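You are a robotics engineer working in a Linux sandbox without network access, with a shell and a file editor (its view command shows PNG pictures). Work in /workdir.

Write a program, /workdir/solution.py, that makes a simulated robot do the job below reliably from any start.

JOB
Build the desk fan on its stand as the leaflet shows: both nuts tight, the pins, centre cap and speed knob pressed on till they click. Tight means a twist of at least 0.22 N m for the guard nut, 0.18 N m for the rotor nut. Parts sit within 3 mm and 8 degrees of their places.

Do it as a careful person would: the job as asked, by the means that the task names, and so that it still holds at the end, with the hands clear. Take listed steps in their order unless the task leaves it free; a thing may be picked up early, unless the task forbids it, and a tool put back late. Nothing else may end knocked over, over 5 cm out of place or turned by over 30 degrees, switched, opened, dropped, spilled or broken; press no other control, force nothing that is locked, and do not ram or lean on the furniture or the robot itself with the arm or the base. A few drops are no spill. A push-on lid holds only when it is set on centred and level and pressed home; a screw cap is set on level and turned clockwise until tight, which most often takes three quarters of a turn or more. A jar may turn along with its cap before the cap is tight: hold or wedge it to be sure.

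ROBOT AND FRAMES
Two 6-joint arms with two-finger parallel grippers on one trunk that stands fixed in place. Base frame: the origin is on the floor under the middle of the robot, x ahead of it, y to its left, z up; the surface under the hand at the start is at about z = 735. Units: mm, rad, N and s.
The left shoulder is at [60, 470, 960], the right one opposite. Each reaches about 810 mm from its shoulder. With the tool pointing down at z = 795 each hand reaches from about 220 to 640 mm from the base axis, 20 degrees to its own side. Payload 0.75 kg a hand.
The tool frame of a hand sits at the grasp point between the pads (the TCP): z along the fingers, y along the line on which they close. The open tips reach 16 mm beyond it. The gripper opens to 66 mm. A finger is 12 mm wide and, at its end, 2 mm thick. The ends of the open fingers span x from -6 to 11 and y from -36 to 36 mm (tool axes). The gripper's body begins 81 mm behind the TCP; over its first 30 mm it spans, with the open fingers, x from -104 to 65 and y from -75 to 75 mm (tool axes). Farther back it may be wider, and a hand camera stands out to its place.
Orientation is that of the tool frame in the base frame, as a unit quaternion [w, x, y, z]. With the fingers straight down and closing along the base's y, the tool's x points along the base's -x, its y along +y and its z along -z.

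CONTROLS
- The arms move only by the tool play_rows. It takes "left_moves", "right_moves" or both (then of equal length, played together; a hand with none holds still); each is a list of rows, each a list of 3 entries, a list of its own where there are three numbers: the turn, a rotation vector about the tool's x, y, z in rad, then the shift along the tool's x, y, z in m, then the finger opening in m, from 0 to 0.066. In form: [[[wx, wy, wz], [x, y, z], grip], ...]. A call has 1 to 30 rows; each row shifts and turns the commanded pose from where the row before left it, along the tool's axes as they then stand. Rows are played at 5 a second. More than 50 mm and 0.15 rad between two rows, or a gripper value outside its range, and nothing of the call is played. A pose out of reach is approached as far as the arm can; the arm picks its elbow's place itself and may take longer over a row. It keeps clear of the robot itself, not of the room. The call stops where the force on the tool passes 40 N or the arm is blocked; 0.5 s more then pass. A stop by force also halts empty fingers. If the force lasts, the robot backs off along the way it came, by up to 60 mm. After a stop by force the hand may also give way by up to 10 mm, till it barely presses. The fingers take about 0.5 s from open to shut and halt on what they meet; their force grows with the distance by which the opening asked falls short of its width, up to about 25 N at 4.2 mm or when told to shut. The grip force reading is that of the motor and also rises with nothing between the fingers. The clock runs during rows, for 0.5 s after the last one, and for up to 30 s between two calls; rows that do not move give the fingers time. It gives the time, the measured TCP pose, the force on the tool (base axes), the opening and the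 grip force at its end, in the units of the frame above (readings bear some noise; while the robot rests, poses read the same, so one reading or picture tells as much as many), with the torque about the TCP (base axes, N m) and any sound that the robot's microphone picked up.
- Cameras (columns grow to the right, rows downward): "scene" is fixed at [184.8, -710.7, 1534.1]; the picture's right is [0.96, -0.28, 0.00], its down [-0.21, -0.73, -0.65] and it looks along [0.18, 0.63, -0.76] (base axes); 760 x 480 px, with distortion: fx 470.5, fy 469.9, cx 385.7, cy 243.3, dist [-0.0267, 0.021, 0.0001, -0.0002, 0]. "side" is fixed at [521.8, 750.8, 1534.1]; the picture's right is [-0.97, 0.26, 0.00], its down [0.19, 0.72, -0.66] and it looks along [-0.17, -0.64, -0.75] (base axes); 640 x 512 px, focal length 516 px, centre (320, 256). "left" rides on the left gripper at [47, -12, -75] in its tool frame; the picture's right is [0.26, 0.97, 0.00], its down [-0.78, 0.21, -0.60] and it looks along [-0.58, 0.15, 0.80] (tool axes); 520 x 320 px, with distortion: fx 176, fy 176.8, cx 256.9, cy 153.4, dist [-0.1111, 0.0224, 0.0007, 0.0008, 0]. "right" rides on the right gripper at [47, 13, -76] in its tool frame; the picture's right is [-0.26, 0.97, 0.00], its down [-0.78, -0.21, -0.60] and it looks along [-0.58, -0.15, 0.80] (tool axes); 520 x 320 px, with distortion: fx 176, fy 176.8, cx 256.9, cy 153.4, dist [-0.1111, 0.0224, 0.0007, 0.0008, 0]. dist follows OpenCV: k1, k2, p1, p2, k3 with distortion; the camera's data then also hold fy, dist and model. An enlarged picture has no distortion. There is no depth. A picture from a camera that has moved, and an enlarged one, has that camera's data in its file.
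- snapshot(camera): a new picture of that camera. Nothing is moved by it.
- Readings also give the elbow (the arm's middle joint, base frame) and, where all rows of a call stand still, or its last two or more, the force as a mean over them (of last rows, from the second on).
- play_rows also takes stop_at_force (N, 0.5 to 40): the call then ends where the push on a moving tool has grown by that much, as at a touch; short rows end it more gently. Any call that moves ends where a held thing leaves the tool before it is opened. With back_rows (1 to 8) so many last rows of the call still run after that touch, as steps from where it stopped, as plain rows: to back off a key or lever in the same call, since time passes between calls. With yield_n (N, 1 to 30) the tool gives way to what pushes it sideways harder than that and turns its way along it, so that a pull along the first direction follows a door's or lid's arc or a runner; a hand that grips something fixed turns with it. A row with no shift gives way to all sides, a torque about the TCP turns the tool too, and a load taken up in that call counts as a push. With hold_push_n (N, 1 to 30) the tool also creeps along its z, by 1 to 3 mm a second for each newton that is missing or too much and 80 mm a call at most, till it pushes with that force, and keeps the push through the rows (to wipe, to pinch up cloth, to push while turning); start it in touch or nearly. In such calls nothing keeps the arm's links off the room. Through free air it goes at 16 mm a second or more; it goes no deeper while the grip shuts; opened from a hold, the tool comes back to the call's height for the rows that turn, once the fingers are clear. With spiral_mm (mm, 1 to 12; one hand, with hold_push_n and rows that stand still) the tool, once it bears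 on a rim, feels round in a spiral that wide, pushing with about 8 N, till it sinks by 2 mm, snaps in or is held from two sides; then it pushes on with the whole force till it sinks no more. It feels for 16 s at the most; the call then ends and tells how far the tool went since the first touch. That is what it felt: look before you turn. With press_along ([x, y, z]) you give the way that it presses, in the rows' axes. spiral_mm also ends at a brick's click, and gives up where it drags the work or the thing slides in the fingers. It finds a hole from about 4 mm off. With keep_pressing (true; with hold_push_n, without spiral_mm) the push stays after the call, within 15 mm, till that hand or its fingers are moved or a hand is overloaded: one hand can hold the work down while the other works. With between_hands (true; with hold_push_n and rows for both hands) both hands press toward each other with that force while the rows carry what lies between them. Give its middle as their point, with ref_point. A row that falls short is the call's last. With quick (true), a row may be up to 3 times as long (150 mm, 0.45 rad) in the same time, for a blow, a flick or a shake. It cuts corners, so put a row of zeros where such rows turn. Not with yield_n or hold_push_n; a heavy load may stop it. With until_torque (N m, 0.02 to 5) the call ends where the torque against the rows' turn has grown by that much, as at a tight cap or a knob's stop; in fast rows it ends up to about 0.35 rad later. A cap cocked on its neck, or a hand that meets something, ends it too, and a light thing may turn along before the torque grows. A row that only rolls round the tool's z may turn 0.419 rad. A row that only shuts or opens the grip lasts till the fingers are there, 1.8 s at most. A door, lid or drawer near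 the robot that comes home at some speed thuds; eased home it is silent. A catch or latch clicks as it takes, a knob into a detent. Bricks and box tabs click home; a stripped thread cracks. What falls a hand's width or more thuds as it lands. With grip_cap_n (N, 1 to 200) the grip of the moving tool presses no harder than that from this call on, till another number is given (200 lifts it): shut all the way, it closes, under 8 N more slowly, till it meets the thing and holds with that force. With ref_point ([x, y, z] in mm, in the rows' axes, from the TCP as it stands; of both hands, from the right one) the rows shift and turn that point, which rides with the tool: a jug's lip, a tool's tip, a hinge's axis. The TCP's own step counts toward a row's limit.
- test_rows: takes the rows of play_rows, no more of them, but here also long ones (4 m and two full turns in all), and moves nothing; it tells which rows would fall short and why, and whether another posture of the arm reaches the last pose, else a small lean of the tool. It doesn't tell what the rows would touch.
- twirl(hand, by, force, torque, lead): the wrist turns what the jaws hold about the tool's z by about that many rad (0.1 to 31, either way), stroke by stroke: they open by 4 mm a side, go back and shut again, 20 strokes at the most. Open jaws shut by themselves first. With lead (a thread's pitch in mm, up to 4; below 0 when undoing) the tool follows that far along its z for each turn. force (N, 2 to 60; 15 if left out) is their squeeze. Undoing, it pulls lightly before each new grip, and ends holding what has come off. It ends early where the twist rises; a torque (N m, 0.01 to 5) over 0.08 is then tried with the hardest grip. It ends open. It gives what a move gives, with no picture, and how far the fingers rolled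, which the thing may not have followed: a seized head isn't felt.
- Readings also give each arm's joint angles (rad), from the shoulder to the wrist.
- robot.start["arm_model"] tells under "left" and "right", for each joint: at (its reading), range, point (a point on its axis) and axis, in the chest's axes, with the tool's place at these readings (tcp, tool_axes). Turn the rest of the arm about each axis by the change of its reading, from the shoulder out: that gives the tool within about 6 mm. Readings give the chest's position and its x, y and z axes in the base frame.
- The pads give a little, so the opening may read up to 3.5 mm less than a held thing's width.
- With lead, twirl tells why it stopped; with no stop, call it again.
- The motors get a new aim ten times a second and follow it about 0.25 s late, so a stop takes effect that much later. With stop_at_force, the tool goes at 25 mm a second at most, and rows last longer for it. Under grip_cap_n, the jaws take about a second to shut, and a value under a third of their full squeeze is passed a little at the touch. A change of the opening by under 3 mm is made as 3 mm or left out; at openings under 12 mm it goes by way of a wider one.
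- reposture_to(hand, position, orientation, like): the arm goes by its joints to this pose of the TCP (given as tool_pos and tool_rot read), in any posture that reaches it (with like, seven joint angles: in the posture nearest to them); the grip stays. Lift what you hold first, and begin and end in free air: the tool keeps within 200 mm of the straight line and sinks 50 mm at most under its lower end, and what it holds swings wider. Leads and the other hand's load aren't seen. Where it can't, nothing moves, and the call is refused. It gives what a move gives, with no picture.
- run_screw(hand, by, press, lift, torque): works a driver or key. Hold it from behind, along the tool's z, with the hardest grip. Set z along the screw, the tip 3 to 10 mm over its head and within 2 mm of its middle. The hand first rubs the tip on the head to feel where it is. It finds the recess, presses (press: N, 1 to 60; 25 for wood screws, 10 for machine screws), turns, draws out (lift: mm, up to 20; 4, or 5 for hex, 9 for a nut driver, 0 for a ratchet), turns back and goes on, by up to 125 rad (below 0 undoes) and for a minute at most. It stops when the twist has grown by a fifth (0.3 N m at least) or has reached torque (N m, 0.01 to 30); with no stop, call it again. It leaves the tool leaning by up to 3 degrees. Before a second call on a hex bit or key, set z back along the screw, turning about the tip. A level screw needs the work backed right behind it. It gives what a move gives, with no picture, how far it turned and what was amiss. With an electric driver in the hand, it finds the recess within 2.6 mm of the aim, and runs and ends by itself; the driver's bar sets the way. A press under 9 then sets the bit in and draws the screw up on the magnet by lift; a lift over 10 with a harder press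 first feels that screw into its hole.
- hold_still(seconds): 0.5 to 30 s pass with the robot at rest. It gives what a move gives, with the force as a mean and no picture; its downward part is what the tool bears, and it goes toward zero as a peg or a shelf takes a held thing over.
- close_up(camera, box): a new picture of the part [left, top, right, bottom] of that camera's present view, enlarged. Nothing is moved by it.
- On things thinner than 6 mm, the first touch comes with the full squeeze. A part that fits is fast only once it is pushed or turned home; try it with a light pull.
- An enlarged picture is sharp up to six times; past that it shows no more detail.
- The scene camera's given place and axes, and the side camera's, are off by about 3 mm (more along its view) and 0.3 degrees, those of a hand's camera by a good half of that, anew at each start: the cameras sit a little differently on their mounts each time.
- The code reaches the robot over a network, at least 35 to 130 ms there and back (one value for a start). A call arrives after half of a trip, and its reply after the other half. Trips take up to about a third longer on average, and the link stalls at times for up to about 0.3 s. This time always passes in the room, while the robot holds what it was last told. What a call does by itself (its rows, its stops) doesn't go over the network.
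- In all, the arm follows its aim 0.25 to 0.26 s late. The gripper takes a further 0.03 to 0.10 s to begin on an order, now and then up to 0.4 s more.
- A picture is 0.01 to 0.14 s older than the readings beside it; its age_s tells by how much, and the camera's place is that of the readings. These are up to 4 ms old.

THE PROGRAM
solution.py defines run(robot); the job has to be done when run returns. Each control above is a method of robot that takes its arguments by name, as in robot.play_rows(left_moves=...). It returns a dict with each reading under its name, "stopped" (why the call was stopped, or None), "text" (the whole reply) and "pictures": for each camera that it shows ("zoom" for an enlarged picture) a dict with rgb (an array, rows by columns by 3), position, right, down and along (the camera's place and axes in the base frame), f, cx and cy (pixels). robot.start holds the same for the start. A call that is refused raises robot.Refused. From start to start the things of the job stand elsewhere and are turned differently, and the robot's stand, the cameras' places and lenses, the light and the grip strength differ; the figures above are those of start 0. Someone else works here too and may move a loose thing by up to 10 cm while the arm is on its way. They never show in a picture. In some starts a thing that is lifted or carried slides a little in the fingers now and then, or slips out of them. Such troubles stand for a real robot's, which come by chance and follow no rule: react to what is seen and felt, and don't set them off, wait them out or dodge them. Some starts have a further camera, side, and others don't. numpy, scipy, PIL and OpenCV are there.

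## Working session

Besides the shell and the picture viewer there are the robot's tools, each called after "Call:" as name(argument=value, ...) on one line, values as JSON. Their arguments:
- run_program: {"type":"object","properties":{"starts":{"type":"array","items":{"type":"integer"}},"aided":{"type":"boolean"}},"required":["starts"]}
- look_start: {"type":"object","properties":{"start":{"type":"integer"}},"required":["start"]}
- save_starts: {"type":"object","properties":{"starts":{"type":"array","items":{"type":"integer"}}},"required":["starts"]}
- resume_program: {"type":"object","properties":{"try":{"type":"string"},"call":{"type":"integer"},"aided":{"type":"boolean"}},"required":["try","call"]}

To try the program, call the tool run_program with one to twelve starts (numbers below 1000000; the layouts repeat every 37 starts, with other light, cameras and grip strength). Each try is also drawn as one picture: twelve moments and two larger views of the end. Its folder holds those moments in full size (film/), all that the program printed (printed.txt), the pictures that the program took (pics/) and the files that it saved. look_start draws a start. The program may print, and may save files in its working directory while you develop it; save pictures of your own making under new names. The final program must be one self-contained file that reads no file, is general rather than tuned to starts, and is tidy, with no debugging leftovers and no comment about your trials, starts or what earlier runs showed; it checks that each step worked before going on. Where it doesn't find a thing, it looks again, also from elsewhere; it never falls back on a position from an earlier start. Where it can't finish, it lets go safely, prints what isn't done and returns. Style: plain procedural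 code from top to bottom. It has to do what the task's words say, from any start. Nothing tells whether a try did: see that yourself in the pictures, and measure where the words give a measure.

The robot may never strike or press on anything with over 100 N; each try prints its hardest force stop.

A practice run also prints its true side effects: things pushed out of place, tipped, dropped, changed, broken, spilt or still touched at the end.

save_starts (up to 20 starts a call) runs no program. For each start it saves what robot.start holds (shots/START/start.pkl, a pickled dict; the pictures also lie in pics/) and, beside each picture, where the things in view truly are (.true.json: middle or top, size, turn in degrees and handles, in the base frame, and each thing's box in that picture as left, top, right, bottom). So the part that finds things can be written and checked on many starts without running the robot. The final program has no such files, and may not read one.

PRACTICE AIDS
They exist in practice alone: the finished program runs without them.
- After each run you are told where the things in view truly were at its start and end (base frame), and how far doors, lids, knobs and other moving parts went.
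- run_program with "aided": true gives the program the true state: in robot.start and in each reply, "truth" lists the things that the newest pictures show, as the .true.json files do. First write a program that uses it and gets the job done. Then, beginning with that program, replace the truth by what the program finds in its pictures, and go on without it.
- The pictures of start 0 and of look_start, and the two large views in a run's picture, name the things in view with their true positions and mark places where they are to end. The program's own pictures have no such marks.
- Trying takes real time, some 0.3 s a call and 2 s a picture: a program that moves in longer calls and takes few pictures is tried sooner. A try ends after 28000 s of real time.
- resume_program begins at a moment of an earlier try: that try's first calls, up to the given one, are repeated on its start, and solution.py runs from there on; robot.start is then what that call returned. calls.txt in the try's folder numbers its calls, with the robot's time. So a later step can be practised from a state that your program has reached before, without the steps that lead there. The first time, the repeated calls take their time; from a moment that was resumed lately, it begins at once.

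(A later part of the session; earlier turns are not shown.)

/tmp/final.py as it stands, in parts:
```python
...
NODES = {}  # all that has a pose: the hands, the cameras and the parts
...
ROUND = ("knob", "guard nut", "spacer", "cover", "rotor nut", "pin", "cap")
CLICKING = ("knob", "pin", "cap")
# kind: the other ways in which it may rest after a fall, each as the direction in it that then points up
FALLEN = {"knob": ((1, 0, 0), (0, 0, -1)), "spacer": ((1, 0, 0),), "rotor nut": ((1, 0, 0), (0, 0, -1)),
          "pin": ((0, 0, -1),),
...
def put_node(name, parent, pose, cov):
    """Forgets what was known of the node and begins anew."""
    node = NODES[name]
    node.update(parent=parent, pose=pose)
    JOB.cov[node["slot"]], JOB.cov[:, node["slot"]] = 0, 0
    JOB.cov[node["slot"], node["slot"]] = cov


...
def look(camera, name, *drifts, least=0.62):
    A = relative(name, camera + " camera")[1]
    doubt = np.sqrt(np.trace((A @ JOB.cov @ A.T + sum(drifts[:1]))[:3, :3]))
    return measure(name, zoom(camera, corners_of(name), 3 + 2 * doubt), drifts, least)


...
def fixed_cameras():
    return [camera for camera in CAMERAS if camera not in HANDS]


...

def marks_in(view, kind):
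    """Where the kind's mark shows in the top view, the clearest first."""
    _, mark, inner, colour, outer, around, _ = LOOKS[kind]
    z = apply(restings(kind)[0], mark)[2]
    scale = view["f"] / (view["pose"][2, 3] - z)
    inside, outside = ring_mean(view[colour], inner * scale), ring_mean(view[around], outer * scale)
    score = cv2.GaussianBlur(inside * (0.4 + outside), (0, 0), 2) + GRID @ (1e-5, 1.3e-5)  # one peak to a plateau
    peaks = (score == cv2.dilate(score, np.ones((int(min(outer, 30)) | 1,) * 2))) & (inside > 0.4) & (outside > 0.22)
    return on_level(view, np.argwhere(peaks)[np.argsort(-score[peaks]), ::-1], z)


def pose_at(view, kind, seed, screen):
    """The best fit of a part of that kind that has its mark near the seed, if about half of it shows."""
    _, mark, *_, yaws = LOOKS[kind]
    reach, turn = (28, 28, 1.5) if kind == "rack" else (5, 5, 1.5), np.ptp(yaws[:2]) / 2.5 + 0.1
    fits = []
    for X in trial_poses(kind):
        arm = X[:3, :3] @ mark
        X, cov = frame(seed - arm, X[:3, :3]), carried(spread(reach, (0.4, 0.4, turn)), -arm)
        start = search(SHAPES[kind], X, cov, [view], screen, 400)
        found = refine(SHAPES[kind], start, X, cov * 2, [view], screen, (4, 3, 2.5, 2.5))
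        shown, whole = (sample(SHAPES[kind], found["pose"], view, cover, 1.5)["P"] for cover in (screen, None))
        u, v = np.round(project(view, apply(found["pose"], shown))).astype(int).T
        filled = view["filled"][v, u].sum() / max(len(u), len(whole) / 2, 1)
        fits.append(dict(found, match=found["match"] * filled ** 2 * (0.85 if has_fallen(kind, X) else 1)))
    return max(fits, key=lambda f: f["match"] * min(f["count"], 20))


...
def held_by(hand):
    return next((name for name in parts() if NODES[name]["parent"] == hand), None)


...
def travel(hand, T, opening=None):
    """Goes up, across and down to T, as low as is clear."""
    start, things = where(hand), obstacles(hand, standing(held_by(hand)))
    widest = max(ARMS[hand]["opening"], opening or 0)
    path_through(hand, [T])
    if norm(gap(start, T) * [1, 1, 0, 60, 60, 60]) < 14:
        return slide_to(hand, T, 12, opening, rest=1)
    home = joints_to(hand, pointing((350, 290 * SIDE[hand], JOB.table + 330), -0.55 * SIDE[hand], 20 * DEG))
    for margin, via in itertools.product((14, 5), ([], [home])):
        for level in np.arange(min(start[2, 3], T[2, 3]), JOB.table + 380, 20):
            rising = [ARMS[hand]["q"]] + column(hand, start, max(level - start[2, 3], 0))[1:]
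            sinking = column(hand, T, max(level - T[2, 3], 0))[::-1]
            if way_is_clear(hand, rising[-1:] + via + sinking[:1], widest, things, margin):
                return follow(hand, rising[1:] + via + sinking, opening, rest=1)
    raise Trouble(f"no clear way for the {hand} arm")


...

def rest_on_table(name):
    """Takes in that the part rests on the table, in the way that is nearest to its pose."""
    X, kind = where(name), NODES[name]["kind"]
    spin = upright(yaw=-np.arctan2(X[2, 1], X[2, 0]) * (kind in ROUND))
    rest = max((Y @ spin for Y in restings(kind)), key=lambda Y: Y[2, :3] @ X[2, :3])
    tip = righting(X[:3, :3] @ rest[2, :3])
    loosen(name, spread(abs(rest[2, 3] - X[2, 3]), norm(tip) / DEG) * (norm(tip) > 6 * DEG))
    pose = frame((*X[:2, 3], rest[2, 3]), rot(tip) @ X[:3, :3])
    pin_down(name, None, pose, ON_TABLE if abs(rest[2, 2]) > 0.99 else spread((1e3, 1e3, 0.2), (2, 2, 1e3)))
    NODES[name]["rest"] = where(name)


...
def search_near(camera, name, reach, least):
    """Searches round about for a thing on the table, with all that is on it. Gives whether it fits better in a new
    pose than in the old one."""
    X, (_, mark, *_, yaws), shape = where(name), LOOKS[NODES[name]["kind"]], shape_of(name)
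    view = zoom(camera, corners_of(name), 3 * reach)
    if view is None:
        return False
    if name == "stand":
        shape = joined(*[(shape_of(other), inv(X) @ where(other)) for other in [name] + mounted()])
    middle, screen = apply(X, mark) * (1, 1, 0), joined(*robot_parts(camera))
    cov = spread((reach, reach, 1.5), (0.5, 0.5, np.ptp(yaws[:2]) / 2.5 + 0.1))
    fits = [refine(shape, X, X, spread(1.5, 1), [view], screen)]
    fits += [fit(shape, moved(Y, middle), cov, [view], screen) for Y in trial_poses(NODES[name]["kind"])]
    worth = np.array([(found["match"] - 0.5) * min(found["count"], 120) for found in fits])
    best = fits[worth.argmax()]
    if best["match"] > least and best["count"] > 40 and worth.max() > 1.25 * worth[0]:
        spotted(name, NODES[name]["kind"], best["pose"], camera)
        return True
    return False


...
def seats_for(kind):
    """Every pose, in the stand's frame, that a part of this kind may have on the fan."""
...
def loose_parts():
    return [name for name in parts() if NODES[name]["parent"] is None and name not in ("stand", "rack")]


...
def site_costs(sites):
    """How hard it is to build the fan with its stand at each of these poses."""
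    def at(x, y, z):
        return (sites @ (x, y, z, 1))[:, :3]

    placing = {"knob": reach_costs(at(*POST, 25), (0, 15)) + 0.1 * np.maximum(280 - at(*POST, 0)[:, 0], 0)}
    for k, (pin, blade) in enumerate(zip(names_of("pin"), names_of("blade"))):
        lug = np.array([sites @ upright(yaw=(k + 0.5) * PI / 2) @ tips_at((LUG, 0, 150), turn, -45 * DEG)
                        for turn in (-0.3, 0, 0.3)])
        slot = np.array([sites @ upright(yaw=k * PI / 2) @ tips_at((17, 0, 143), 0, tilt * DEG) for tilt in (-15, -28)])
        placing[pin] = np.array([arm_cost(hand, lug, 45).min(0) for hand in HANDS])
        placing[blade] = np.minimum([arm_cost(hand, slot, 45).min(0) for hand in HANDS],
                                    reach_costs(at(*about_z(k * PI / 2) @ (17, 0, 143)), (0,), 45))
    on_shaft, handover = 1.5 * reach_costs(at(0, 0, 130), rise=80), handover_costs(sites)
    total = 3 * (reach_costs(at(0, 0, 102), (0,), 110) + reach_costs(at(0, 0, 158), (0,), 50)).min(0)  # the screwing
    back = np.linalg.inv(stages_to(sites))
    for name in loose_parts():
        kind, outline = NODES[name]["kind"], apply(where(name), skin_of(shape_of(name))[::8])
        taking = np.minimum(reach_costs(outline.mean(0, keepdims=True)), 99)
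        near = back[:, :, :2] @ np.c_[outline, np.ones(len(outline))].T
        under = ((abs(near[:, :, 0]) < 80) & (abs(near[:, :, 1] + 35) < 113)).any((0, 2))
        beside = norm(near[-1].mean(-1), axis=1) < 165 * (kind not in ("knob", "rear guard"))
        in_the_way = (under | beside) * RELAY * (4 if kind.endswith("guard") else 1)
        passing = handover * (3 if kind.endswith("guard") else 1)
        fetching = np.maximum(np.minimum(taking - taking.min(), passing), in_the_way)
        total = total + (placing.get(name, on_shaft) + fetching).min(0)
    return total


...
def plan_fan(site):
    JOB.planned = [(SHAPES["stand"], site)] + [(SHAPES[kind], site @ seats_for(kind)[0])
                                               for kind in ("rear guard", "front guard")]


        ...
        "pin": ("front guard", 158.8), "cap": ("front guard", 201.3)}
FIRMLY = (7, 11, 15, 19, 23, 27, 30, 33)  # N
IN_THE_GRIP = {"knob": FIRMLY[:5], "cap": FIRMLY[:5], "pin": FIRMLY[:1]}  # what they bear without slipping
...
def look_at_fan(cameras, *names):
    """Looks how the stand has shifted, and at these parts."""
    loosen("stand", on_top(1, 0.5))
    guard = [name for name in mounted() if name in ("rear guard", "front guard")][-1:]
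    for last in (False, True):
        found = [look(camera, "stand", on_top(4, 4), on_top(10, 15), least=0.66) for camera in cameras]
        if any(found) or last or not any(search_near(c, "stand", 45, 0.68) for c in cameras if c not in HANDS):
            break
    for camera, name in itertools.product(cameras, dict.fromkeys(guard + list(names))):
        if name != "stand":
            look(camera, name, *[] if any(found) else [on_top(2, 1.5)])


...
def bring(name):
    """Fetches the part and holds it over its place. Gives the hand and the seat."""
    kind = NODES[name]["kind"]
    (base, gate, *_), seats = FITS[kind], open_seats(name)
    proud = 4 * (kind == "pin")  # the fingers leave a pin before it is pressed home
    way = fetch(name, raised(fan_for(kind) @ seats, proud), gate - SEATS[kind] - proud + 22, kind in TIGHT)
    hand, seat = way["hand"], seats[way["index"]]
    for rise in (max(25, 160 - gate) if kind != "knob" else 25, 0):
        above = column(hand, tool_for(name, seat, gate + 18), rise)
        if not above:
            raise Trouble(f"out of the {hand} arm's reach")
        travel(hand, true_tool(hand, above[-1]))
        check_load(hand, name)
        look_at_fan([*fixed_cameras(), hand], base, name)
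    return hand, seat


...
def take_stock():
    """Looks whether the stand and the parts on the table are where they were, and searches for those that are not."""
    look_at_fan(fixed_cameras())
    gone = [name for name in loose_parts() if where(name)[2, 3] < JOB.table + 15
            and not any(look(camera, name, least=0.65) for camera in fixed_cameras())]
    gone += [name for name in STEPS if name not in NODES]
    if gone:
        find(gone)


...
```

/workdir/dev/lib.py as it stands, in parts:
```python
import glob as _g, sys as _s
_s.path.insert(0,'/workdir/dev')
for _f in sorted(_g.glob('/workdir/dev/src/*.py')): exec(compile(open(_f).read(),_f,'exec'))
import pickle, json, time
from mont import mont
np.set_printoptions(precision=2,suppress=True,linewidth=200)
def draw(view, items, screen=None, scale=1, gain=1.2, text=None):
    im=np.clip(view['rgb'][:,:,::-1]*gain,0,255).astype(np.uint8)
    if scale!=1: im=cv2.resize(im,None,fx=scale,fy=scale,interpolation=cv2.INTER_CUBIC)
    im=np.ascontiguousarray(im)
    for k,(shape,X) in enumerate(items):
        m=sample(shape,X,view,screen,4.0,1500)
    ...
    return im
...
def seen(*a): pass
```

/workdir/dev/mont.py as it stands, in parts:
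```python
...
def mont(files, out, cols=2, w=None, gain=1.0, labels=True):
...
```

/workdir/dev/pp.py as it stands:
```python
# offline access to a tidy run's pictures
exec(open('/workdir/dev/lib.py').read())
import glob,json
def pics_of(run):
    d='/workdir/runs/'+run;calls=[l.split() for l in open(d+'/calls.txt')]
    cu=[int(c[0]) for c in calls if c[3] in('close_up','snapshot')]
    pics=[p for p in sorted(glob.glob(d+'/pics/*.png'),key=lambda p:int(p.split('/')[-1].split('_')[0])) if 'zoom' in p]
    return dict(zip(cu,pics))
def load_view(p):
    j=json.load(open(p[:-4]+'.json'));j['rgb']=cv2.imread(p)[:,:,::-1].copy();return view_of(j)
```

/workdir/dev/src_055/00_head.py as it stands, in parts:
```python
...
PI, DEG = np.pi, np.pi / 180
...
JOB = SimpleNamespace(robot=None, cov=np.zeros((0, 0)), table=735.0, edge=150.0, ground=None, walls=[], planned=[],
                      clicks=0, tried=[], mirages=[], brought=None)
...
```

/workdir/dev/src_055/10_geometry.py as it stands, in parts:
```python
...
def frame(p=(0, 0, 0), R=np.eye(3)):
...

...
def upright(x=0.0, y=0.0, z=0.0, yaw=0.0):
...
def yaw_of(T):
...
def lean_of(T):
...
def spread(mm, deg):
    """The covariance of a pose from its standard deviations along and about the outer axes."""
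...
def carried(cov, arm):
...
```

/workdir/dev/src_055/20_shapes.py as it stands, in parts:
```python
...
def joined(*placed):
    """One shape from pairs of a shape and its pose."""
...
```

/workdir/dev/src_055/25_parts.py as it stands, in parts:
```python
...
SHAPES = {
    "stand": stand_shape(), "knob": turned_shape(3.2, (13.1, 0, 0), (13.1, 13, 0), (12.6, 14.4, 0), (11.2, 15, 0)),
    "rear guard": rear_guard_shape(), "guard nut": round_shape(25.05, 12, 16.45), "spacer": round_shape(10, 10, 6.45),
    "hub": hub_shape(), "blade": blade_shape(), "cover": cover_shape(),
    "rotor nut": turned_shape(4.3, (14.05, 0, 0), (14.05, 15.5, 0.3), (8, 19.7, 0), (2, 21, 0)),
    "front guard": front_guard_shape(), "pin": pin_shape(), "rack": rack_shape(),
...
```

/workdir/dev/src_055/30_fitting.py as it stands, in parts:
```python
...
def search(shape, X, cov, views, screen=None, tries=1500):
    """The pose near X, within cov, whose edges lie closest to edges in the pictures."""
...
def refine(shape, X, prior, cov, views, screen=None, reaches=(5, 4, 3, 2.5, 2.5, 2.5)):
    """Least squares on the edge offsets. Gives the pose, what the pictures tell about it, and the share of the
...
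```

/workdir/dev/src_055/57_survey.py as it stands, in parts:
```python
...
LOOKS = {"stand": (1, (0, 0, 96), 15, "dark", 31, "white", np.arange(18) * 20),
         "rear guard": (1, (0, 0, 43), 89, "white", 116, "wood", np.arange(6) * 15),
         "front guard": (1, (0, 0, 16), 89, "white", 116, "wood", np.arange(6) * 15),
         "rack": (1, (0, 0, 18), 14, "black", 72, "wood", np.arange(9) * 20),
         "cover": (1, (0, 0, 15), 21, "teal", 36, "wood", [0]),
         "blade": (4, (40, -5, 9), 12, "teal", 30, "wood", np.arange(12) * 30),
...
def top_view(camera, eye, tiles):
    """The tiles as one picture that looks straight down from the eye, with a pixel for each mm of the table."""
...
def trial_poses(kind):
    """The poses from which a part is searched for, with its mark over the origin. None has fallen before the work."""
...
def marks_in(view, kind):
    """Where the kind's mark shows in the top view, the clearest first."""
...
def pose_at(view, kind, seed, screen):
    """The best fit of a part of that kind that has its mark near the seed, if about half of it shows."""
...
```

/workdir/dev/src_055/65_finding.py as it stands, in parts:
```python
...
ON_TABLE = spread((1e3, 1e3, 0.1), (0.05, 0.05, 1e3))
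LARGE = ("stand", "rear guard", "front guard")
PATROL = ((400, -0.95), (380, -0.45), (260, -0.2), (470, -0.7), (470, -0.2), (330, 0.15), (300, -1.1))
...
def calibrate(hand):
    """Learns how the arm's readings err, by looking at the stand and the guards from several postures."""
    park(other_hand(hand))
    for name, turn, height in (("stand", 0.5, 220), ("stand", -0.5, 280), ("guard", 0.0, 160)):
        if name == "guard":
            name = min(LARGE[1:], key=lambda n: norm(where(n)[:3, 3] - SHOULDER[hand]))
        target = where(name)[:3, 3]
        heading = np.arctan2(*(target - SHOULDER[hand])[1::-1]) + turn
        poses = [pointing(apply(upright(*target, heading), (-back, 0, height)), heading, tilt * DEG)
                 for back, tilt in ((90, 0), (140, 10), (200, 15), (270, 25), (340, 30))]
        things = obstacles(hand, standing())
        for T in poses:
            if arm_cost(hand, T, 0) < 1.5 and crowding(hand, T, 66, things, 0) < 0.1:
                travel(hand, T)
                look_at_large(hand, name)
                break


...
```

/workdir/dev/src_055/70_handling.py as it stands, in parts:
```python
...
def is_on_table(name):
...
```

View /workdir/view/a.png

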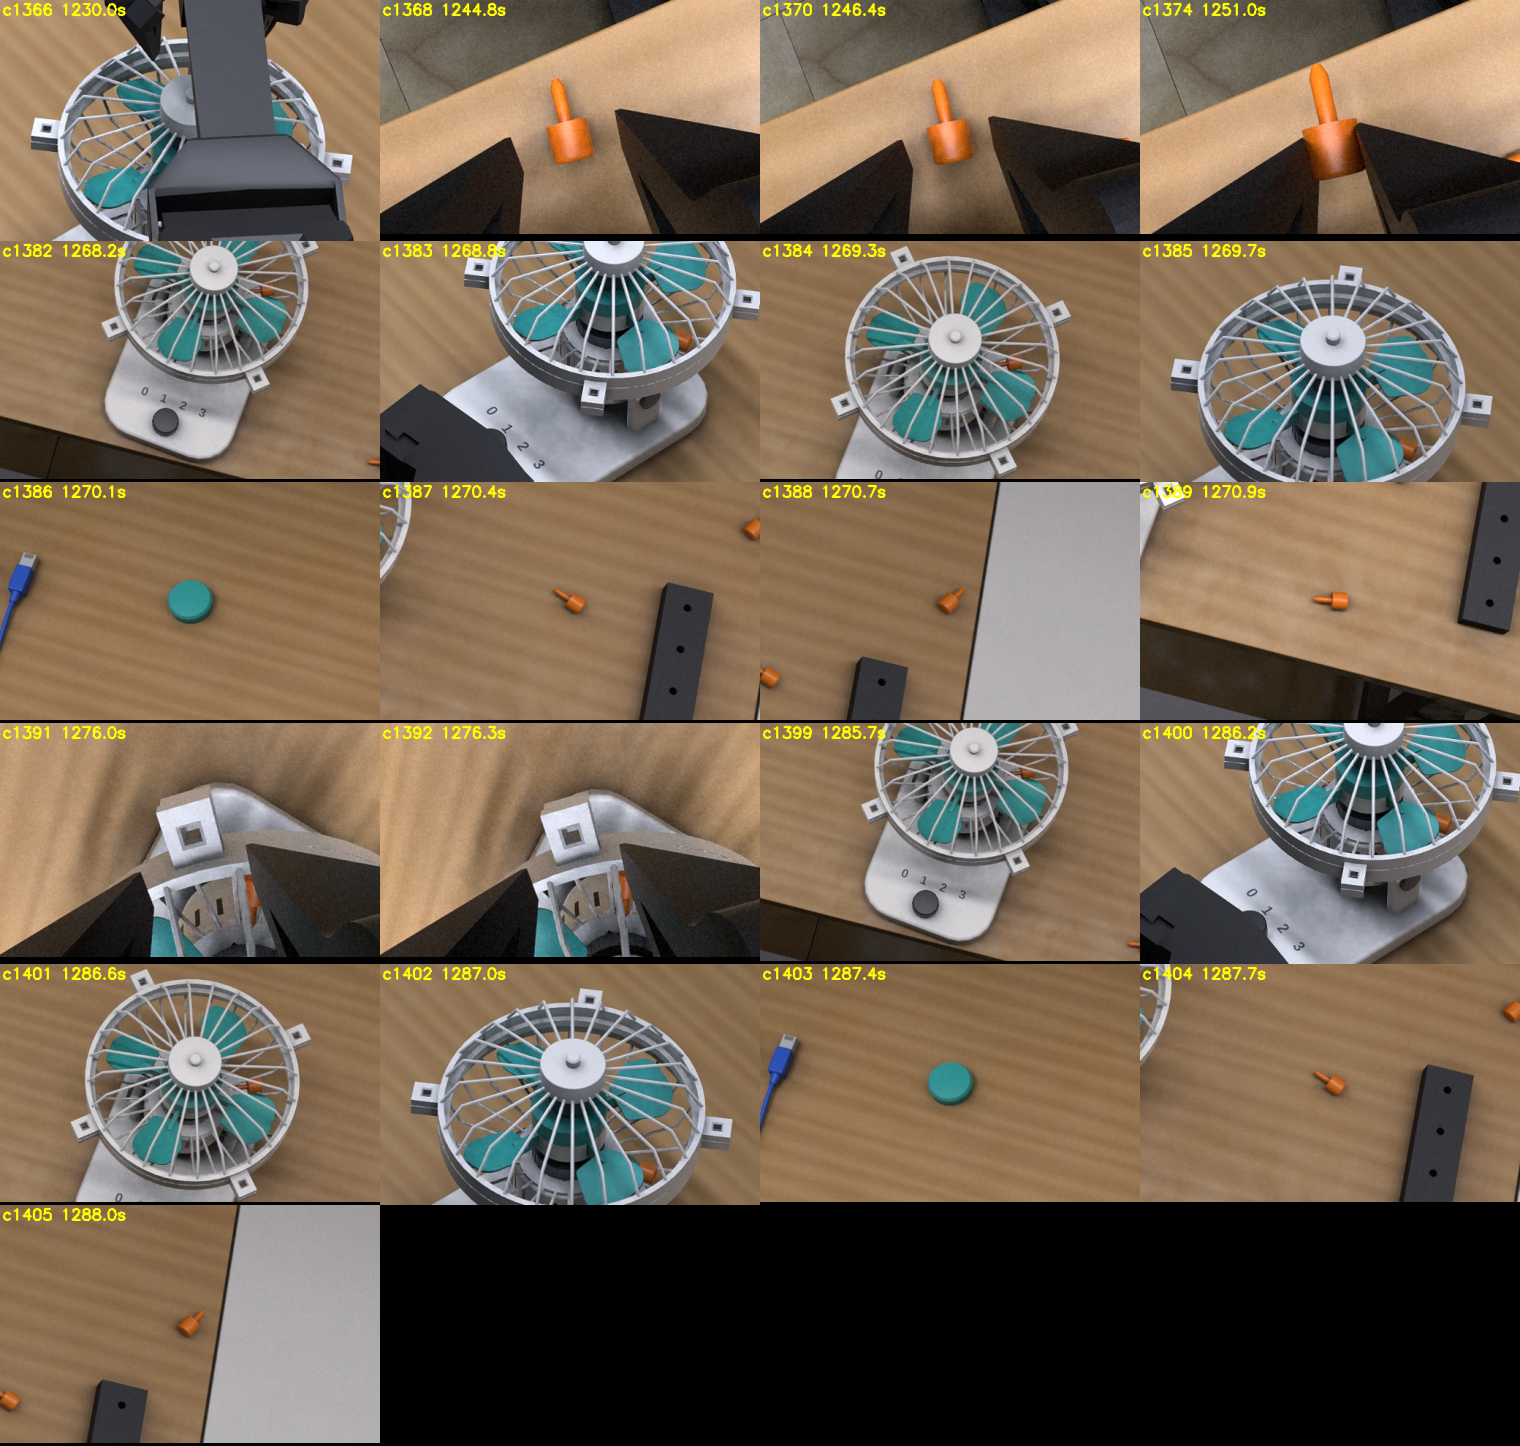

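```bash
cd /workdir; grep -h "  < play" runs/05[0-4]_*/log.txt runs/04[5-9]_*/log.txt | sed 's/^.*< play_rows //' | cut -c1-110 | sed 's/[0-9.-]\+/N/g' | sort | uniq -c | sort -rn | head -20; cat dev/TT
```

```text
    328 None ['heard: snap']
    209 stopped in row N (left hand): the torque grew by the amount asked; the commanded pose is now the measured one 
     77 stopped in row N (left hand): the torque grew by the amount asked; the commanded pose is now the measured one
     56 stopped in row N (left hand): it sank and bears again, or is held from two sides; the commanded pose is now th
     39 stopped in row N (right hand): it sank and bears again, or is held from two sides; the commanded pose is now t
     37 stopped in row N (right hand): the torque grew by the amount asked; the commanded pose is now the measured on
     19 None ['the left tool went since the first touch: [N, N, N]']
     18 None ['the right tool went since the first touch: [N, N, N]']
     13 None ['heard: thud']
     11 stopped in row N (right hand): the torque grew by the amount asked; the commanded pose is now the measured one
      5 stopped in row N (right hand): the held thing left the tool; the commanded pose is now the measured one []
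      4 None ["left hand out of reach, approached as far as the arm can: row N (row N: the arm would meet the robot's 
      3 stopped in row N (left hand): the held thing left the tool; the commanded pose is now the measured one []
      2 stopped in row N (right hand): the held thing left the tool; the commanded pose is now the measured one ['hea
      2 stopped in row N (left hand): the force on the tool passed its limit at N N (the readings are from after the 
      1 stopped in row N (right hand): the force on the tool passed its limit at N N (the readings are from after the
      1 None ['heard: pop']
      1 None ["right hand out of reach, approached as far as the arm can: row N (row N: the arm would meet the robot
      1 None ["right hand out of reach, approached as far as the arm can: row N (row N: the arm can't take that pose f
#!/bin/bash
for d in /workdir/runs/$1_start*; do awk -v d=$(basename $d) '/=====/{s=$4" "$5} /TROUBLE|passed its limit|LOW|thud|crack/{print d,"["s"]",$0}' $d/log.txt | sed 's/; the commanded pose.*//; s/  */ /g; s/the force on the tool passed its limit/F/; s/(the readings.*//' | cut -c1-140; done
```

```bash
cd /workdir; for d in runs/03[1-9]_* runs/04[03579]_* runs/05[0-4]_*; do [ -f $d/log.txt ] && awk -v d=$(basename $d) '/=====/{s=$4" "$5} /left the tool|thud|is not in the hand/{print d,"["s"]",$0}' $d/log.txt; done | sed 's/; the commanded pose is now the measured one//; s/  */ /g; s/(the readings.*//;s/< play_rows//' | grep -v "arm was stopped" | cut -c1-140; ls -d runs/03[1-9]_* runs/04[03579]_* runs/05[0-4]_* | wc -l
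```

```text
031_start47 [rear guard] 344.2 c300 TROUBLE the rear guard is not in the hand as it should be
033_start18 [rear guard] 254.0 c246 TROUBLE the rear guard is not in the hand as it should be
033_start18 [pin 4] 1340.2 c1551  stopped in row 30 (right hand): the held thing left the tool []
033_start3 [blade 2] 648.2 c719 TROUBLE the blade 2 is not in the hand as it should be
033_start3 [blade 2] 710.8 c801 TROUBLE the blade 2 is not in the hand as it should be
033_start3 [blade 2] 778.4 c877 TROUBLE the blade 2 is not in the hand as it should be
033_start7 [rear guard] 265.0 c254 TROUBLE the rear guard is not in the hand as it should be
033_start7 [front guard] 1209.2 c1359  stopped in row 12 (right hand): the held thing left the tool ['heard: thud']
045_start11 [spacer ] 495.4 c475  stopped in row 5 (left hand): the held thing left the tool []
045_start8 [rear guard] 207.5 c183  stopped in row 7 (left hand): the held thing left the tool []
045_start8 [front guard] 1160.0 c1196  stopped in row 5 (right hand): the held thing left the tool []
045_start8 [front guard] 1191.7 c1231  stopped in row 5 (right hand): the held thing left the tool []
049_start199 [stand ] 104.6 c97  stopped in row 15 (right hand): the held thing left the tool ['heard: thud']
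049_start199 [front guard] 1164.2 c1138  stopped in row 8 (right hand): the held thing left the tool []
050_start26 [front guard] 1121.0 c1185  stopped in row 5 (right hand): the held thing left the tool []
050_start26 [front guard] 1155.7 c1222  stopped in row 5 (right hand): the held thing left the tool []
053_start4321 [knob ] 210.1 c178 TROUBLE the knob is not in the hand as it should be
054_start109 [front guard] 1129.6 c1048  stopped in row 18 (right hand): the held thing left the tool ['heard: thud']
054_start35 [front guard] 1208.9 c1297  stopped in row 5 (left hand): the held thing left the tool []
123
```

```bash
cd /workdir; for r in 047 049 050 051 053 054; do dev/TT $r; done | grep TROUBLE | sed 's/TROUBLE//; s/_start/_/' | cut -c1-120; ls -d runs/047_* runs/049_* runs/05[0134]_* | wc -l
```

```text
047_11 [stand ] 51.8 c64  the blade 4 is not where it was
047_11 [blade 4] 774.7 c742  the blade 4 is not where it was
047_11 [blade 4] 815.6 c784  no way to bring the blade 4 to its place
047_11 [blade 4] 842.1 c824  no way to bring the blade 4 to its place
047_11 [blade 4] 865.1 c864  no way to bring the blade 4 to its place
047_11 [blade 4] 887.8 c904  no way to bring the blade 4 to its place
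047_11 [blade 4] 910.4 c944  no way to bring the blade 4 to its place
047_11 [blade 4] 933.1 c984  no way to bring the blade 4 to its place
047_11 [blade 4] 955.6 c1024  no way to bring the blade 4 to its place
047_116 [blade 2] 699.1 c709  the fingers did not close on the blade 2
047_13 [guard nut] 240.8 c216  the guard nut is not where it was
047_17 [knob ] 184.1 c156  the knob is not where it was
047_17 [pin 2] 1336.0 c1284  the pin 2 does not sit right
047_17 [pin 4] 1593.0 c1517  the pin 4 is not where it was
047_77 [rear guard] 264.4 c235  the rear guard does not sit right
049_11 [stand ] 51.8 c64  the blade 4 is not where it was
049_186 [blade 3] 673.2 c646  the blade 3 is not where it was
049_187 [rear guard] 111.9 c119  the pin 2 is not where it was
049_187 [guard nut] 184.4 c205  no way to bring the guard nut to its place
049_187 [guard nut] 199.9 c230  no way to bring the guard nut to its place
049_187 [guard nut] 211.8 c253  no way to bring the guard nut to its place
049_187 [guard nut] 223.7 c276  no way to bring the guard nut to its place
049_187 [guard nut] 235.4 c299  no way to bring the guard nut to its place
049_187 [guard nut] 247.2 c322  no way to bring the guard nut to its place
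049_187 [guard nut] 258.8 c345  no way to bring the guard nut to its place
049_187 [guard nut] 270.1 c368  no way to bring the guard nut to its place
049_194 [spacer ] 503.8 c472  the spacer is not where it was
049_194 [pin 1] 1280.9 c1379  the pin 1 does not sit right
049_195 [pin 4] 1271.1 c1246  the pin 4 is not where it was
049_198 [hub ] 443.4 c418  the hub is not where it was
049_199 [stand ] 104.6 c97  the right arm was stopped: stopped in row 15 (right hand): the held thing left the tool
049_199 [stand ] 147.4 c136  the knob is not where it seemed to be
049_199 [front guard] 1164.2 c1138  the right arm was stopped: stopped in row 8 (right hand): the held thing left the to
049_200 [blade 4] 757.1 c834  the blade 4 is not where it was
049_200 [pin 3] 1373.1 c1505  the pin 3 is not where it was
049_201 [pin 3] 1392.6 c1428  the pin 3 is not where it was
050_20 [guard nut] 668.2 c721  the guard nut does not get tight
050_20 [guard nut] 1077.3 c1214  the guard nut does not get tight
050_20 [guard nut] 1490.1 c1710  the guard nut does not get tight
050_20 [guard nut] 1900.4 c2201  the guard nut does not get tight
050_20 [guard nut] 2298.1 c2692  the guard nut does not get tight
050_20 [guard nut] 2690.9 c3172  the guard nut does not get tight
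050_20 [guard nut] 3087.6 c3667  the guard nut does not get tight
050_20 [guard nut] 3482.3 c4158  the guard nut does not get tight
050_22 [pin 4] 1469.6 c1573  the pin 4 is not where it was
050_23 [stand ] 117.4 c115  the spacer is not where it was
050_23 [pin 4] 1488.9 c1606  the left arm fell short
050_25 [pin 2] 1166.2 c1311  the pin 2 is not where it was
050_26 [front guard] 1121.0 c1185  the right arm was stopped: stopped in row 5 (right hand): the held thing left the too
050_26 [front guard] 1155.7 c1222  the right arm was stopped: stopped in row 5 (right hand): the held thing left the too
050_27 [pin 3] 1236.1 c1384  the pin 3 is not where it was
050_27 [pin 4] 1373.9 c1489  out of the right arm's reach
050_28 [pin 4] 1466.7 c1520  the pin 4 is not where it was
050_29 [cap ] 1683.9 c1664  the cap is not where it was
050_30 [knob ] 150.6 c117  the knob is not where it was
050_30 [pin 1] 1313.1 c1297  the pin 1 is not where it was
053_123456 [pin 4] 1591.2 c1543  the pin 4 is not where it was
053_35 [blade 1] 722.6 c697  the blade 1 is not where it was
053_35 [pin 4] 1690.9 c1695  no way to bring the pin 4 to its place
053_35 [pin 4] 1709.1 c1708  no way to bring the pin 4 to its place
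053_35 [pin 4] 1719.9 c1719  no way to bring the pin 4 to its place
053_35 [pin 4] 1731.3 c1730  no way to bring the pin 4 to its place
053_35 [pin 4] 1741.9 c1741  no way to bring the pin 4 to its place
053_35 [pin 4] 1753.3 c1752  no way to bring the pin 4 to its place
053_35 [pin 4] 1765.1 c1763  no way to bring the pin 4 to its place
053_35 [pin 4] 1775.9 c1774  no way to bring the pin 4 to its place
053_4321 [knob ] 210.1 c178  the knob is not in the hand as it should be
053_4321 [knob ] 308.4 c279  the knob does not sit right
054_109 [stand ] 111.3 c102  the blade 2 is not where it was
054_109 [front guard] 1129.6 c1048  the right arm was stopped: stopped in row 18 (right hand): the held thing left the t
054_109 [front guard] 1150.9 c1074  the front guard is not where it was
054_109 [front guard] 1174.2 c1100  the front guard is not where it was
054_109 [front guard] 1196.8 c1126  the front guard is not where it was
054_109 [front guard] 1217.8 c1152  the front guard is not where it was
054_109 [front guard] 1240.9 c1178  the front guard is not where it was
054_109 [front guard] 1263.2 c1204  the front guard is not where it was
054_109 [front guard] 1284.2 c1230  the front guard is not where it was
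054_239 [stand ] 59.2 c69  the blade 3 is not where it was
054_239 [pin 4] 1544.0 c1564  the pin 4 is not where it was
054_35 [front guard] 1138.1 c1227  the front guard is not where it was
054_35 [front guard] 1208.9 c1297  the left arm was stopped: stopped in row 5 (left hand): the held thing left the tool
054_70 [hub ] 657.8 c565  the left hand is far from where it should be
054_70 [cover ] 956.6 c919  the cover is not where it was
52
```

```bash
cd /workdir; for d in runs/056_*; do echo -n "$(basename $d): "; python - <<EOF
L=[l.split() for l in open('$d/calls.txt')]
t=[float(l[1]) for l in L]
print('long calls', [(int(L[k][0]),round(t[k]-t[k-1])) for k in range(1,len(L)) if t[k]-t[k-1]>11][:22])
EOF
done | cut -c1-260
```

```text
056_start301: long calls [(1198, 14), (1282, 13), (1377, 16), (1479, 22)]
056_start315: long calls [(188, 17)]
056_start331: long calls [(783, 18), (1412, 16), (1492, 13), (1593, 11), (1653, 17), (1673, 13)]
056_start349: long calls [(992, 17), (1009, 17), (1433, 16), (1510, 18), (1615, 12), (1697, 35)]
056_start366: long calls [(484, 12), (1252, 16), (1327, 15), (1343, 12), (1441, 12), (1650, 17)]
056_start378: long calls [(1274, 12), (1451, 13)]
056_start394: long calls [(1273, 16), (1351, 12), (1450, 13), (1466, 11), (1551, 25)]
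056_start407: long calls [(1199, 15), (1215, 14), (1262, 13), (1275, 16), (1321, 17), (1359, 12), (1440, 31)]
056_start425: long calls [(1292, 13), (1374, 12)]
056_start447: long calls [(653, 16), (1043, 13), (1367, 15), (2411, 16), (2487, 14), (2660, 28)]
056_start473: long calls [(1284, 15), (1364, 13), (1381, 14), (1454, 12), (1549, 16), (1567, 13)]
056_start494: long calls [(1157, 14), (1242, 11)]
```

```bash
cd /workdir; export OMP_NUM_THREADS=1; cat dev/off.py | head -40; cat > /tmp/a.py <<'EOF'
exec(open('/workdir/dev/pp.py').read())
P=pics_of('056_start315')
for c in range(345,374): v=load_view(P[c]);print(c,v['pose'][:3,3],round(v['f']),end=' | ')
EOF
python /tmp/a.py
```

```text
# offline: restore a checkpoint and stub the robot
from lib import *
import gzip
def restore(path):
    n,a,c,job,*_=pickle.load(gzip.open(path));NODES.clear();NODES.update(n);ARMS.update(a);CAMERAS.update(c);vars(JOB).update(job)
def plot(items=(),name='a'):
    im=np.dstack([JOB.ground*90+40]*3).astype(np.uint8)
    for n in parts():
        cv2.polylines(im,[footprint(shape_of(n),where(n))],True,(0,255,255),1);cv2.putText(im,n,tuple(footprint(shape_of(n),where(n))[0,0]),0,0.4,(255,255,255),1)
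    for s,X in list(JOB.walls)+list(items): cv2.polylines(im,[footprint(s,X)],True,(0,0,255),1)
    return im
def pic(path):
    j=json.load(open(path[:-3]+'json'));j['rgb']=cv2.imread(path)[:,:,::-1].copy();return j
def last_scan(run,cam='scene'):
    fs=sorted(glob.glob(run+'/pics/*_zoom.png'));X=where(cam+' camera');t=[]
    for f in fs[::-1]:
        j=json.load(open(f[:-3]+'json'))
        if norm(np.array(j['position'])-X[:3,3])<20: t.append(view_of(pic(f),X))
        elif t: break
    return top_view(cam,X[:3,3],t[:10])
import glob
345 [ 774.5 -674.  1889.1] 3195 | 346 [   1.5  882.8 1889.1] 3690 | 347 [ 774.5 -674.  1889.1] 2881 | 348 [   1.5  882.8 1889.1] 4207 | 349 [ 774.5 -674.  1889.1] 3753 | 350 [ 774.5 -674.  1889.1] 3749 | 351 [ 774.5 -674.  1889.1] 3757 | 352 [ 774.5 -674.  1889.1] 3742 | 353 [ 774.5 -674.  1889.1] 3738 | 354 [ 774.5 -674.  1889.1] 3753 | 355 [ 774.5 -674.  1889.1] 3749 | 356 [ 774.5 -674.  1889.1] 3749 | 357 [ 774.5 -674.  1889.1] 3742 | 358 [ 774.5 -674.  1889.1] 3757 | 359 [ 774.5 -674.  1889.1] 3738 | 360 [ 774.5 -674.  1889.1] 3726 | 361 [ 774.5 -674.  1889.1] 3734 | 362 [ 774.5 -674.  1889.1] 3749 | 363 [   1.5  882.8 1889.1] 4237 | 364 [ 774.5 -674.  1889.1] 1860 | 365 [ 774.5 -674.  1889.1] 1678 | 366 [ 774.5 -674.  1889.1] 2098 | 367 [ 774.5 -674.  1889.1] 2587 | 368 [ 774.5 -674.  1889.1] 3024 | 369 [ 774.5 -674.  1889.1] 1790 | 370 [ 774.5 -674.  1889.1] 2004 | 371 [ 774.5 -674.  1889.1] 1859 | 372 [ 774.5 -674.  1889.1] 2286 | 373 [ 774.5 -674.  1889.1] 2790 | 
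```

```bash
cd /workdir; export OMP_NUM_THREADS=1; cat > /tmp/a.py <<'EOF'
exec(open('/workdir/dev/pp.py').read())
P=pics_of('056_start315');JOB.ground=1
stand=upright(247.2,6.6,735,113*DEG);front=upright(569,-126,735,-101*DEG)
taken=[(SHAPES['stand'],stand),(SHAPES['front guard'],front)]
ims=[]
for cam,cs in (('scene',range(364,374)),('side',range(410,420))):
    tiles=[load_view(P[c]) for c in cs];view=top_view(cam,tiles[0]['pose'][:3,3],tiles)
    seeds=marks_in(view,'rear guard');print(cam,seeds[:4].round())
    screen=joined(*taken)
    for seed in seeds[:3]:
        t=time.time();f=pose_at(view,'rear guard',seed,screen);print(' flat',f['pose'][:3,3],round(f['match'],2),round(time.time()-t,1))
        _, mark, *_, yaws = LOOKS['rear guard']
        for tilt,dz,tries in ((7,6,400),(7,6,1500)):
          fits=[];t=time.time()
          for X in trial_poses('rear guard'):
            arm = X[:3, :3] @ mark
            X, cov = frame(seed - arm+(0,0,dz), X[:3, :3]), carried(spread((8,8,dz), (tilt, tilt, 6)), -arm)
            start = search(SHAPES['rear guard'], X, cov, [view], screen, tries)
            fits.append(refine(SHAPES['rear guard'], start, X, cov * 2, [view], screen, (4, 3, 2.5, 2.5)))
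          f=max(fits,key=lambda f:f['match']);print(' tilt',f['pose'][:3,3],round(lean_of(f['pose'])/DEG),round(yaw_of(f['pose'])/DEG),np.round([f['match'] for f in fits],2),round(time.time()-t,1))
        if seed is seeds[0] or norm(seed[:2]-(409,-21))<40: ims.append(draw(view,[(SHAPES['rear guard'],f['pose'])])[:450,400:900])
mont(ims,'/workdir/view/a.png',2)
EOF
python /tmp/a.py
```

```text
scene [[ 574. -141.  778.]
 [ 409.  -20.  778.]
 [ 383.   13.  778.]
 [ 383. -378.  778.]]
 flat [ 577.42 -142.48  733.01] 0.35 0.5
 tilt [ 577.97 -141.99  733.47] 2 -9 [0.57 0.46 0.45 0.45 0.41 0.56] 0.2
 tilt [ 578.35 -137.8   730.13] 3 78 [0.56 0.43 0.45 0.47 0.55 0.57] 0.4
 flat [403.01 -17.49 735.3 ] 0.29 0.3
 tilt [402.28 -24.3  748.69] 16 1 [0.9  0.63 0.66 0.62 0.59 0.63] 0.2
 tilt [402.31 -24.37 748.8 ] 16 1 [0.89 0.64 0.66 0.62 0.59 0.63] 0.4
 flat [398.58  -8.92 731.94] 0.2 0.3
 tilt [397.08  -1.64 723.37] 2 1 [0.47 0.44 0.33 0.34 0.38 0.38] 0.2
 tilt [401.09 -15.45 731.41] 10 0 [0.61 0.54 0.34 0.35 0.4  0.38] 0.4
side [[ 556. -104.  778.]
 [ 395.  -35.  778.]
 [ 338.   38.  778.]
 [ 278.   30.  778.]]
 flat [ 553.51 -103.33  734.7 ] 0.3 0.5
 tilt [ 551.91 -102.89  732.62] 3 78 [0.5  0.44 0.42 0.4  0.49 0.5 ] 0.2
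 tilt [ 552.09 -103.3   732.42] 3 78 [0.51 0.45 0.44 0.39 0.46 0.52] 0.4
 flat [398.68 -34.43 735.66] 0.26 0.3
 tilt [401.09 -24.93 748.95] 16 1 [0.93 0.93 0.93 0.39 0.66 0.39] 0.2
 tilt [401.05 -24.8  749.09] 16 1 [0.93 0.68 0.67 0.66 0.65 0.67] 0.4
 flat [342.04  41.9  734.92] 0.1 0.3
 tilt [346.06  43.36 733.37] 11 -2 [0.32 0.27 0.27 0.32 0.31 0.3 ] 0.2
 tilt [329.34  30.24 746.39] 10 27 [0.32 0.33 0.3  0.27 0.31 0.3 ] 0.4
```

View /workdir/view/a.png

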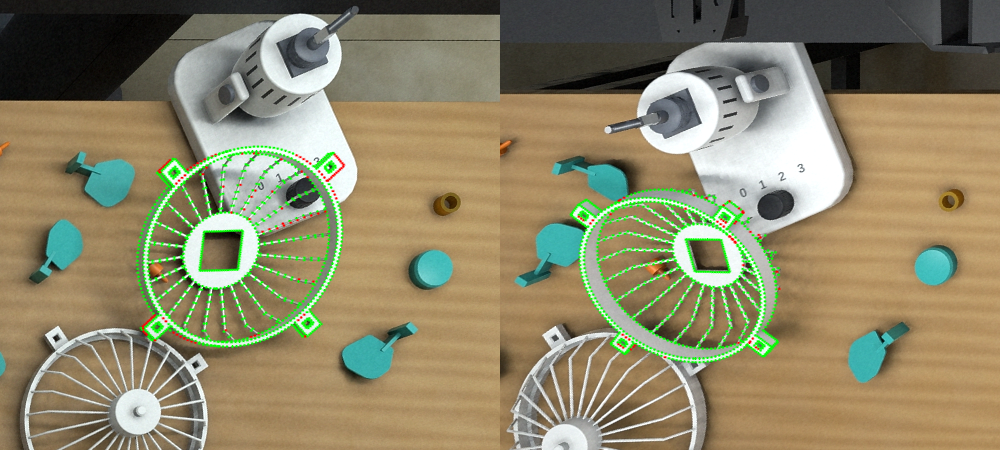

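```bash
cd /workdir; export OMP_NUM_THREADS=1; grep -n "LARGE" dev/src/*.py | cut -c1-170; cat > /tmp/e.py <<'EOF'
import sys;sys.path.insert(0,'/workdir/dev');from ed import *
sub('25','''CLICKING = ("knob", "pin", "cap")
''','''CLICKING = ("knob", "pin", "cap")
GUARDS = ("rear guard", "front guard")
''')
sub('65','''LARGE = ("stand", "rear guard", "front guard")''','''LARGE = ("stand", *GUARDS)''')
sub('65','min(LARGE[1:], key','min(GUARDS, key')
sub('57','''    reach, turn = (28, 28, 1.5) if kind == "rack" else (5, 5, 1.5), np.ptp(yaws[:2]) / 2.5 + 0.1
''','''    reach, tilt = (28, 28, 1.5) if kind == "rack" else (5, 5, 1.5), 0.4
    if kind in GUARDS and JOB.ground is not None:  # after a fall it may lean on something
        reach, tilt, seed = (8, 8, 6), 7, seed + (0, 0, 6)
''')
sub('57','''carried(spread(reach, (0.4, 0.4, turn)), -arm)''','''carried(spread(reach, (tilt, tilt, turn_between(yaws))), -arm)''')
sub('57','''def marks_in(view, kind):''','''def turn_between(yaws):
    """How many degrees a search turns a part from each of the yaws, as a standard deviation."""
    return np.ptp(yaws[:2]) / 2.5 + 0.1


def marks_in(view, kind):''')
sub('65','''(0.5, 0.5, np.ptp(yaws[:2]) / 2.5 + 0.1))''','''(0.5, 0.5, turn_between(yaws)))''')
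sub('65','''    rest_on_table(name)
    NODES[name]["unsure"]''','''    rest_on_table(name)
    if kind in GUARDS and lean_of(X) > 5 * DEG:
        put_node(name, None, X, spread(4, 2))
    NODES[name]["unsure"]''')
sub('60','''    for margin, via in itertools.product((14, 5), ([], [home])):
''','''    roomy = [(38, []), (25, [])] if held_by(hand) in GUARDS else []  # a guard may droop in the fingers
    for margin, via in roomy + list(itertools.product((14, 5), ([], [home]))):
''')
sub('80','''    for rise in (max(25, 160 - gate) if kind != "knob" else 25, 0):''','''    for rise in (HOVER.get(kind, 25), 0):''')
sub('80','''FIRMLY = (7,''','''HOVER = {"rear guard": 85, "guard nut": 50}  # how high they come in, so as to be over the shaft
FIRMLY = (7,''')
sub('80','''if name in ("rear guard", "front guard")]''','''if name in GUARDS]''')
sub('75','''    JOB.planned = [(SHAPES["stand"], site)] + [(SHAPES[kind], site @ seats_for(kind)[0])
                                               for kind in ("rear guard", "front guard")]''','''    JOB.planned = [(SHAPES["stand"], site)] + [(SHAPES[kind], site @ seats_for(kind)[0]) for kind in GUARDS]''')
sub('75','''(4 if kind.endswith("guard") else 1)''','''(4 if kind in GUARDS else 1)''')
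sub('75','''(3 if kind.endswith("guard") else 1)''','''(3 if kind in GUARDS else 1)''')
sub('90','''    gone = [name for name in loose_parts()
            if is_on_table(name) and not any(look(camera, name, least=0.65) for camera in fixed_cameras())]''','''    gone = [name for name in loose_parts() if (is_on_table(name) or name in GUARDS)
            and not any(look(camera, name, least=0.65) for camera in fixed_cameras())]''')
EOF
python /tmp/e.py; python dev/final.py /tmp/s.py; cat dev/exp/noside.py; cat dev/exp/e31.py; grep -n "# dev" dev/src/*.py | cut -c1-200
```

```text
dev/src/65_finding.py:4:LARGE = ("stand", "rear guard", "front guard")
dev/src/65_finding.py:92:    found = [look(camera, name) for name in dict.fromkeys((first, *LARGE))]
dev/src/65_finding.py:102:            name = min(LARGE[1:], key=lambda n: norm(where(n)[:3, 3] - SHOULDER[hand]))
dev/src/65_finding.py:157:    missing = find(LARGE)
dev/src/65_finding.py:164:    find([name for kind in LOOKS for name in names_of(kind) if name not in LARGE])
unused ['run']
2499 lines
def main(robot):
    if int(robot.start['left_tool_pos'][0]*10)%2:
        robot.start=dict(robot.start,pictures={k:v for k,v in robot.start['pictures'].items() if k!='side'});say('NO SIDE')
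    job_run(robot)
real_check=check_seat
LOST=set()
def check_seat(hand,name):
    if name in ('pin 1','cap') and name not in LOST and not JOB.clicks:
        LOST.add(name); del NODES[name]; raise Trouble('made to lose it')
    return real_check(hand,name)
def main(robot):
    restore(robot,'/workdir/runs/054_start109/ck_rotor_nut.pkl.gz')
    take_readings(robot.start)
    for h in HANDS: ARMS[h]['aim']=ARMS[h]['q']+(0 if h=='right' else SAG)
    del NODES['front guard']
    free_hands()
    for name in STEPS[STEPS.index('front guard'):]:
        say('=====',name);attempt(carry_out,name);checkpoint(name)
    free_hands();print('built')
dev/src/45_belief.py:92:        arm["force"] = np.array(reply[hand + "_force"])  # dev
dev/src/50_motion.py:113:        say("bear", force, ARMS[hand]["force"], apply(where(hand), point) - (start if over is None else over))  # dev
dev/src/55_looking.py:95:    seen(name, view, shape or shape_of(name), best, screen, good, X)  # dev
dev/src/57_survey.py:150:            say("  seed", kind, seed.round(), round(f["match"], 2), round(f["count"]))  # dev
dev/src/60_planning.py:199:    say("PLAN approach", HANDS[h], "cost %.2f" % cost.min(), np.arccos(-poses[g][2, 2]) / DEG)  # dev
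dev/src/65_finding.py:56:    say("SEARCH", name, camera, "old m%.2f n%d" % (fits[0]["match"], fits[0]["count"]), "best m%.2f n%d" % (best["match"], best["count"]), gap(X, best["pose"])[:3], "lean %d" 
dev/src/65_finding.py:57:    seen(name, dict(view), shape, dict(best, surprise=0), screen, True, X)  # dev
dev/src/65_finding.py:137:        say("UNSEEN", unseen[first:450, 190:-270].mean())  # dev
dev/src/70_handling.py:49:    say("grip", name, ARMS[hand]["width"], gap(where(hand), where(name) @ grip)[:3])  # dev
dev/src/70_handling.py:71:        say("LOW", where(hand)[2, 3] - top)  # dev
dev/src/70_handling.py:88:    say("lowered", where(name)[:3, 3] - X[:3, 3])  # dev
dev/src/70_handling.py:143:    say("TURN", name, hand, X[2, :3], norm(swing) / DEG)  # dev
dev/src/70_handling.py:171:        say("PLAN", name, way["hand"], "cost %.2f" % way["cost"], way["final"], way["goal"][:3, 3].round(), "tilt", (np.arccos(-0.999999 * np.array([(where(name) @ way["grip
dev/src/75_site.py:109:    say("SITE", here[:2, 3], round(yaw_of(here) / DEG), "->", sites[choice][:2, 3], round(yaw_of(sites[choice]) / DEG), "cost", np.array([cost[choice], cost[0], cost.min()]), sl
dev/src/75_site.py:131:            say("ASIDE", name, way["hand"], "cost %.2f" % way["cost"], way["goal"][:3, 3].round())  # dev
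dev/src/75_site.py:151:    state(hand, "slid")  # dev
dev/src/75_site.py:167:        say("SLID", gap(where("stand"), site))  # dev
dev/src/75_site.py:169:        say("COSTS", reached, wanted)  # dev
dev/src/80_mounting.py:98:    say("lined up", off_seat(name)[0] < 0.7, rel(name))  # dev
dev/src/80_mounting.py:119:        say("pushed", rel(name))  # dev
dev/src/80_mounting.py:123:            say("spiral", rel(name))  # dev
dev/src/80_mounting.py:130:        say("load", rel(name), np.array(off_seat(name)))  # dev
dev/src/80_mounting.py:156:    say("DONE", rel(name), np.array(off_seat(name)), [bool(f) for f in found])  # dev
dev/src/80_mounting.py:179:    say("down", apply(where(hand), NAIL) - top_of(name)[:3, 3])  # dev
dev/src/80_mounting.py:193:        say("down", rel(name))  # dev
dev/src/80_mounting.py:197:        say("eased", rel(name))  # dev
dev/src/80_mounting.py:213:        say("spiral", rel(name))  # dev
dev/src/85_nuts.py:40:    say("NUT", rel(name), rel("stand", None))  # dev
dev/src/85_nuts.py:49:    say("regrip", gap(where(hand), T)[:3], ARMS[hand]["width"])  # dev
dev/src/85_nuts.py:63:        say("twist", round(twists[-1], 2), round(apply(inv(where("stand")) @ where(hand), TIP)[2] - SEATS[name], 1))  # dev
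dev/src/85_nuts.py:82:    say("turned back", rel(name))  # dev
dev/src/85_nuts.py:99:        say("GUARD", rel(name), np.array([f["match"] for f in fits]))  # dev
dev/src/85_nuts.py:133:        say("stroke", round(high, 1), round(rolled(hand), 2), ARMS[hand]["width"])  # dev
dev/src/90_job.py:57:    say("GONE", gone)  # dev
dev/src/90_job.py:73:            say("TROUBLE", trouble if isinstance(trouble, Trouble) else traceback.format_exc())  # dev
dev/src/90_job.py:87:        checkpoint("survey")  # dev
dev/src/90_job.py:95:        say("RECALL", rel(name))  # dev
dev/src/90_job.py:112:            say("=====", name)  # dev
dev/src/90_job.py:114:            checkpoint(name)  # dev
```

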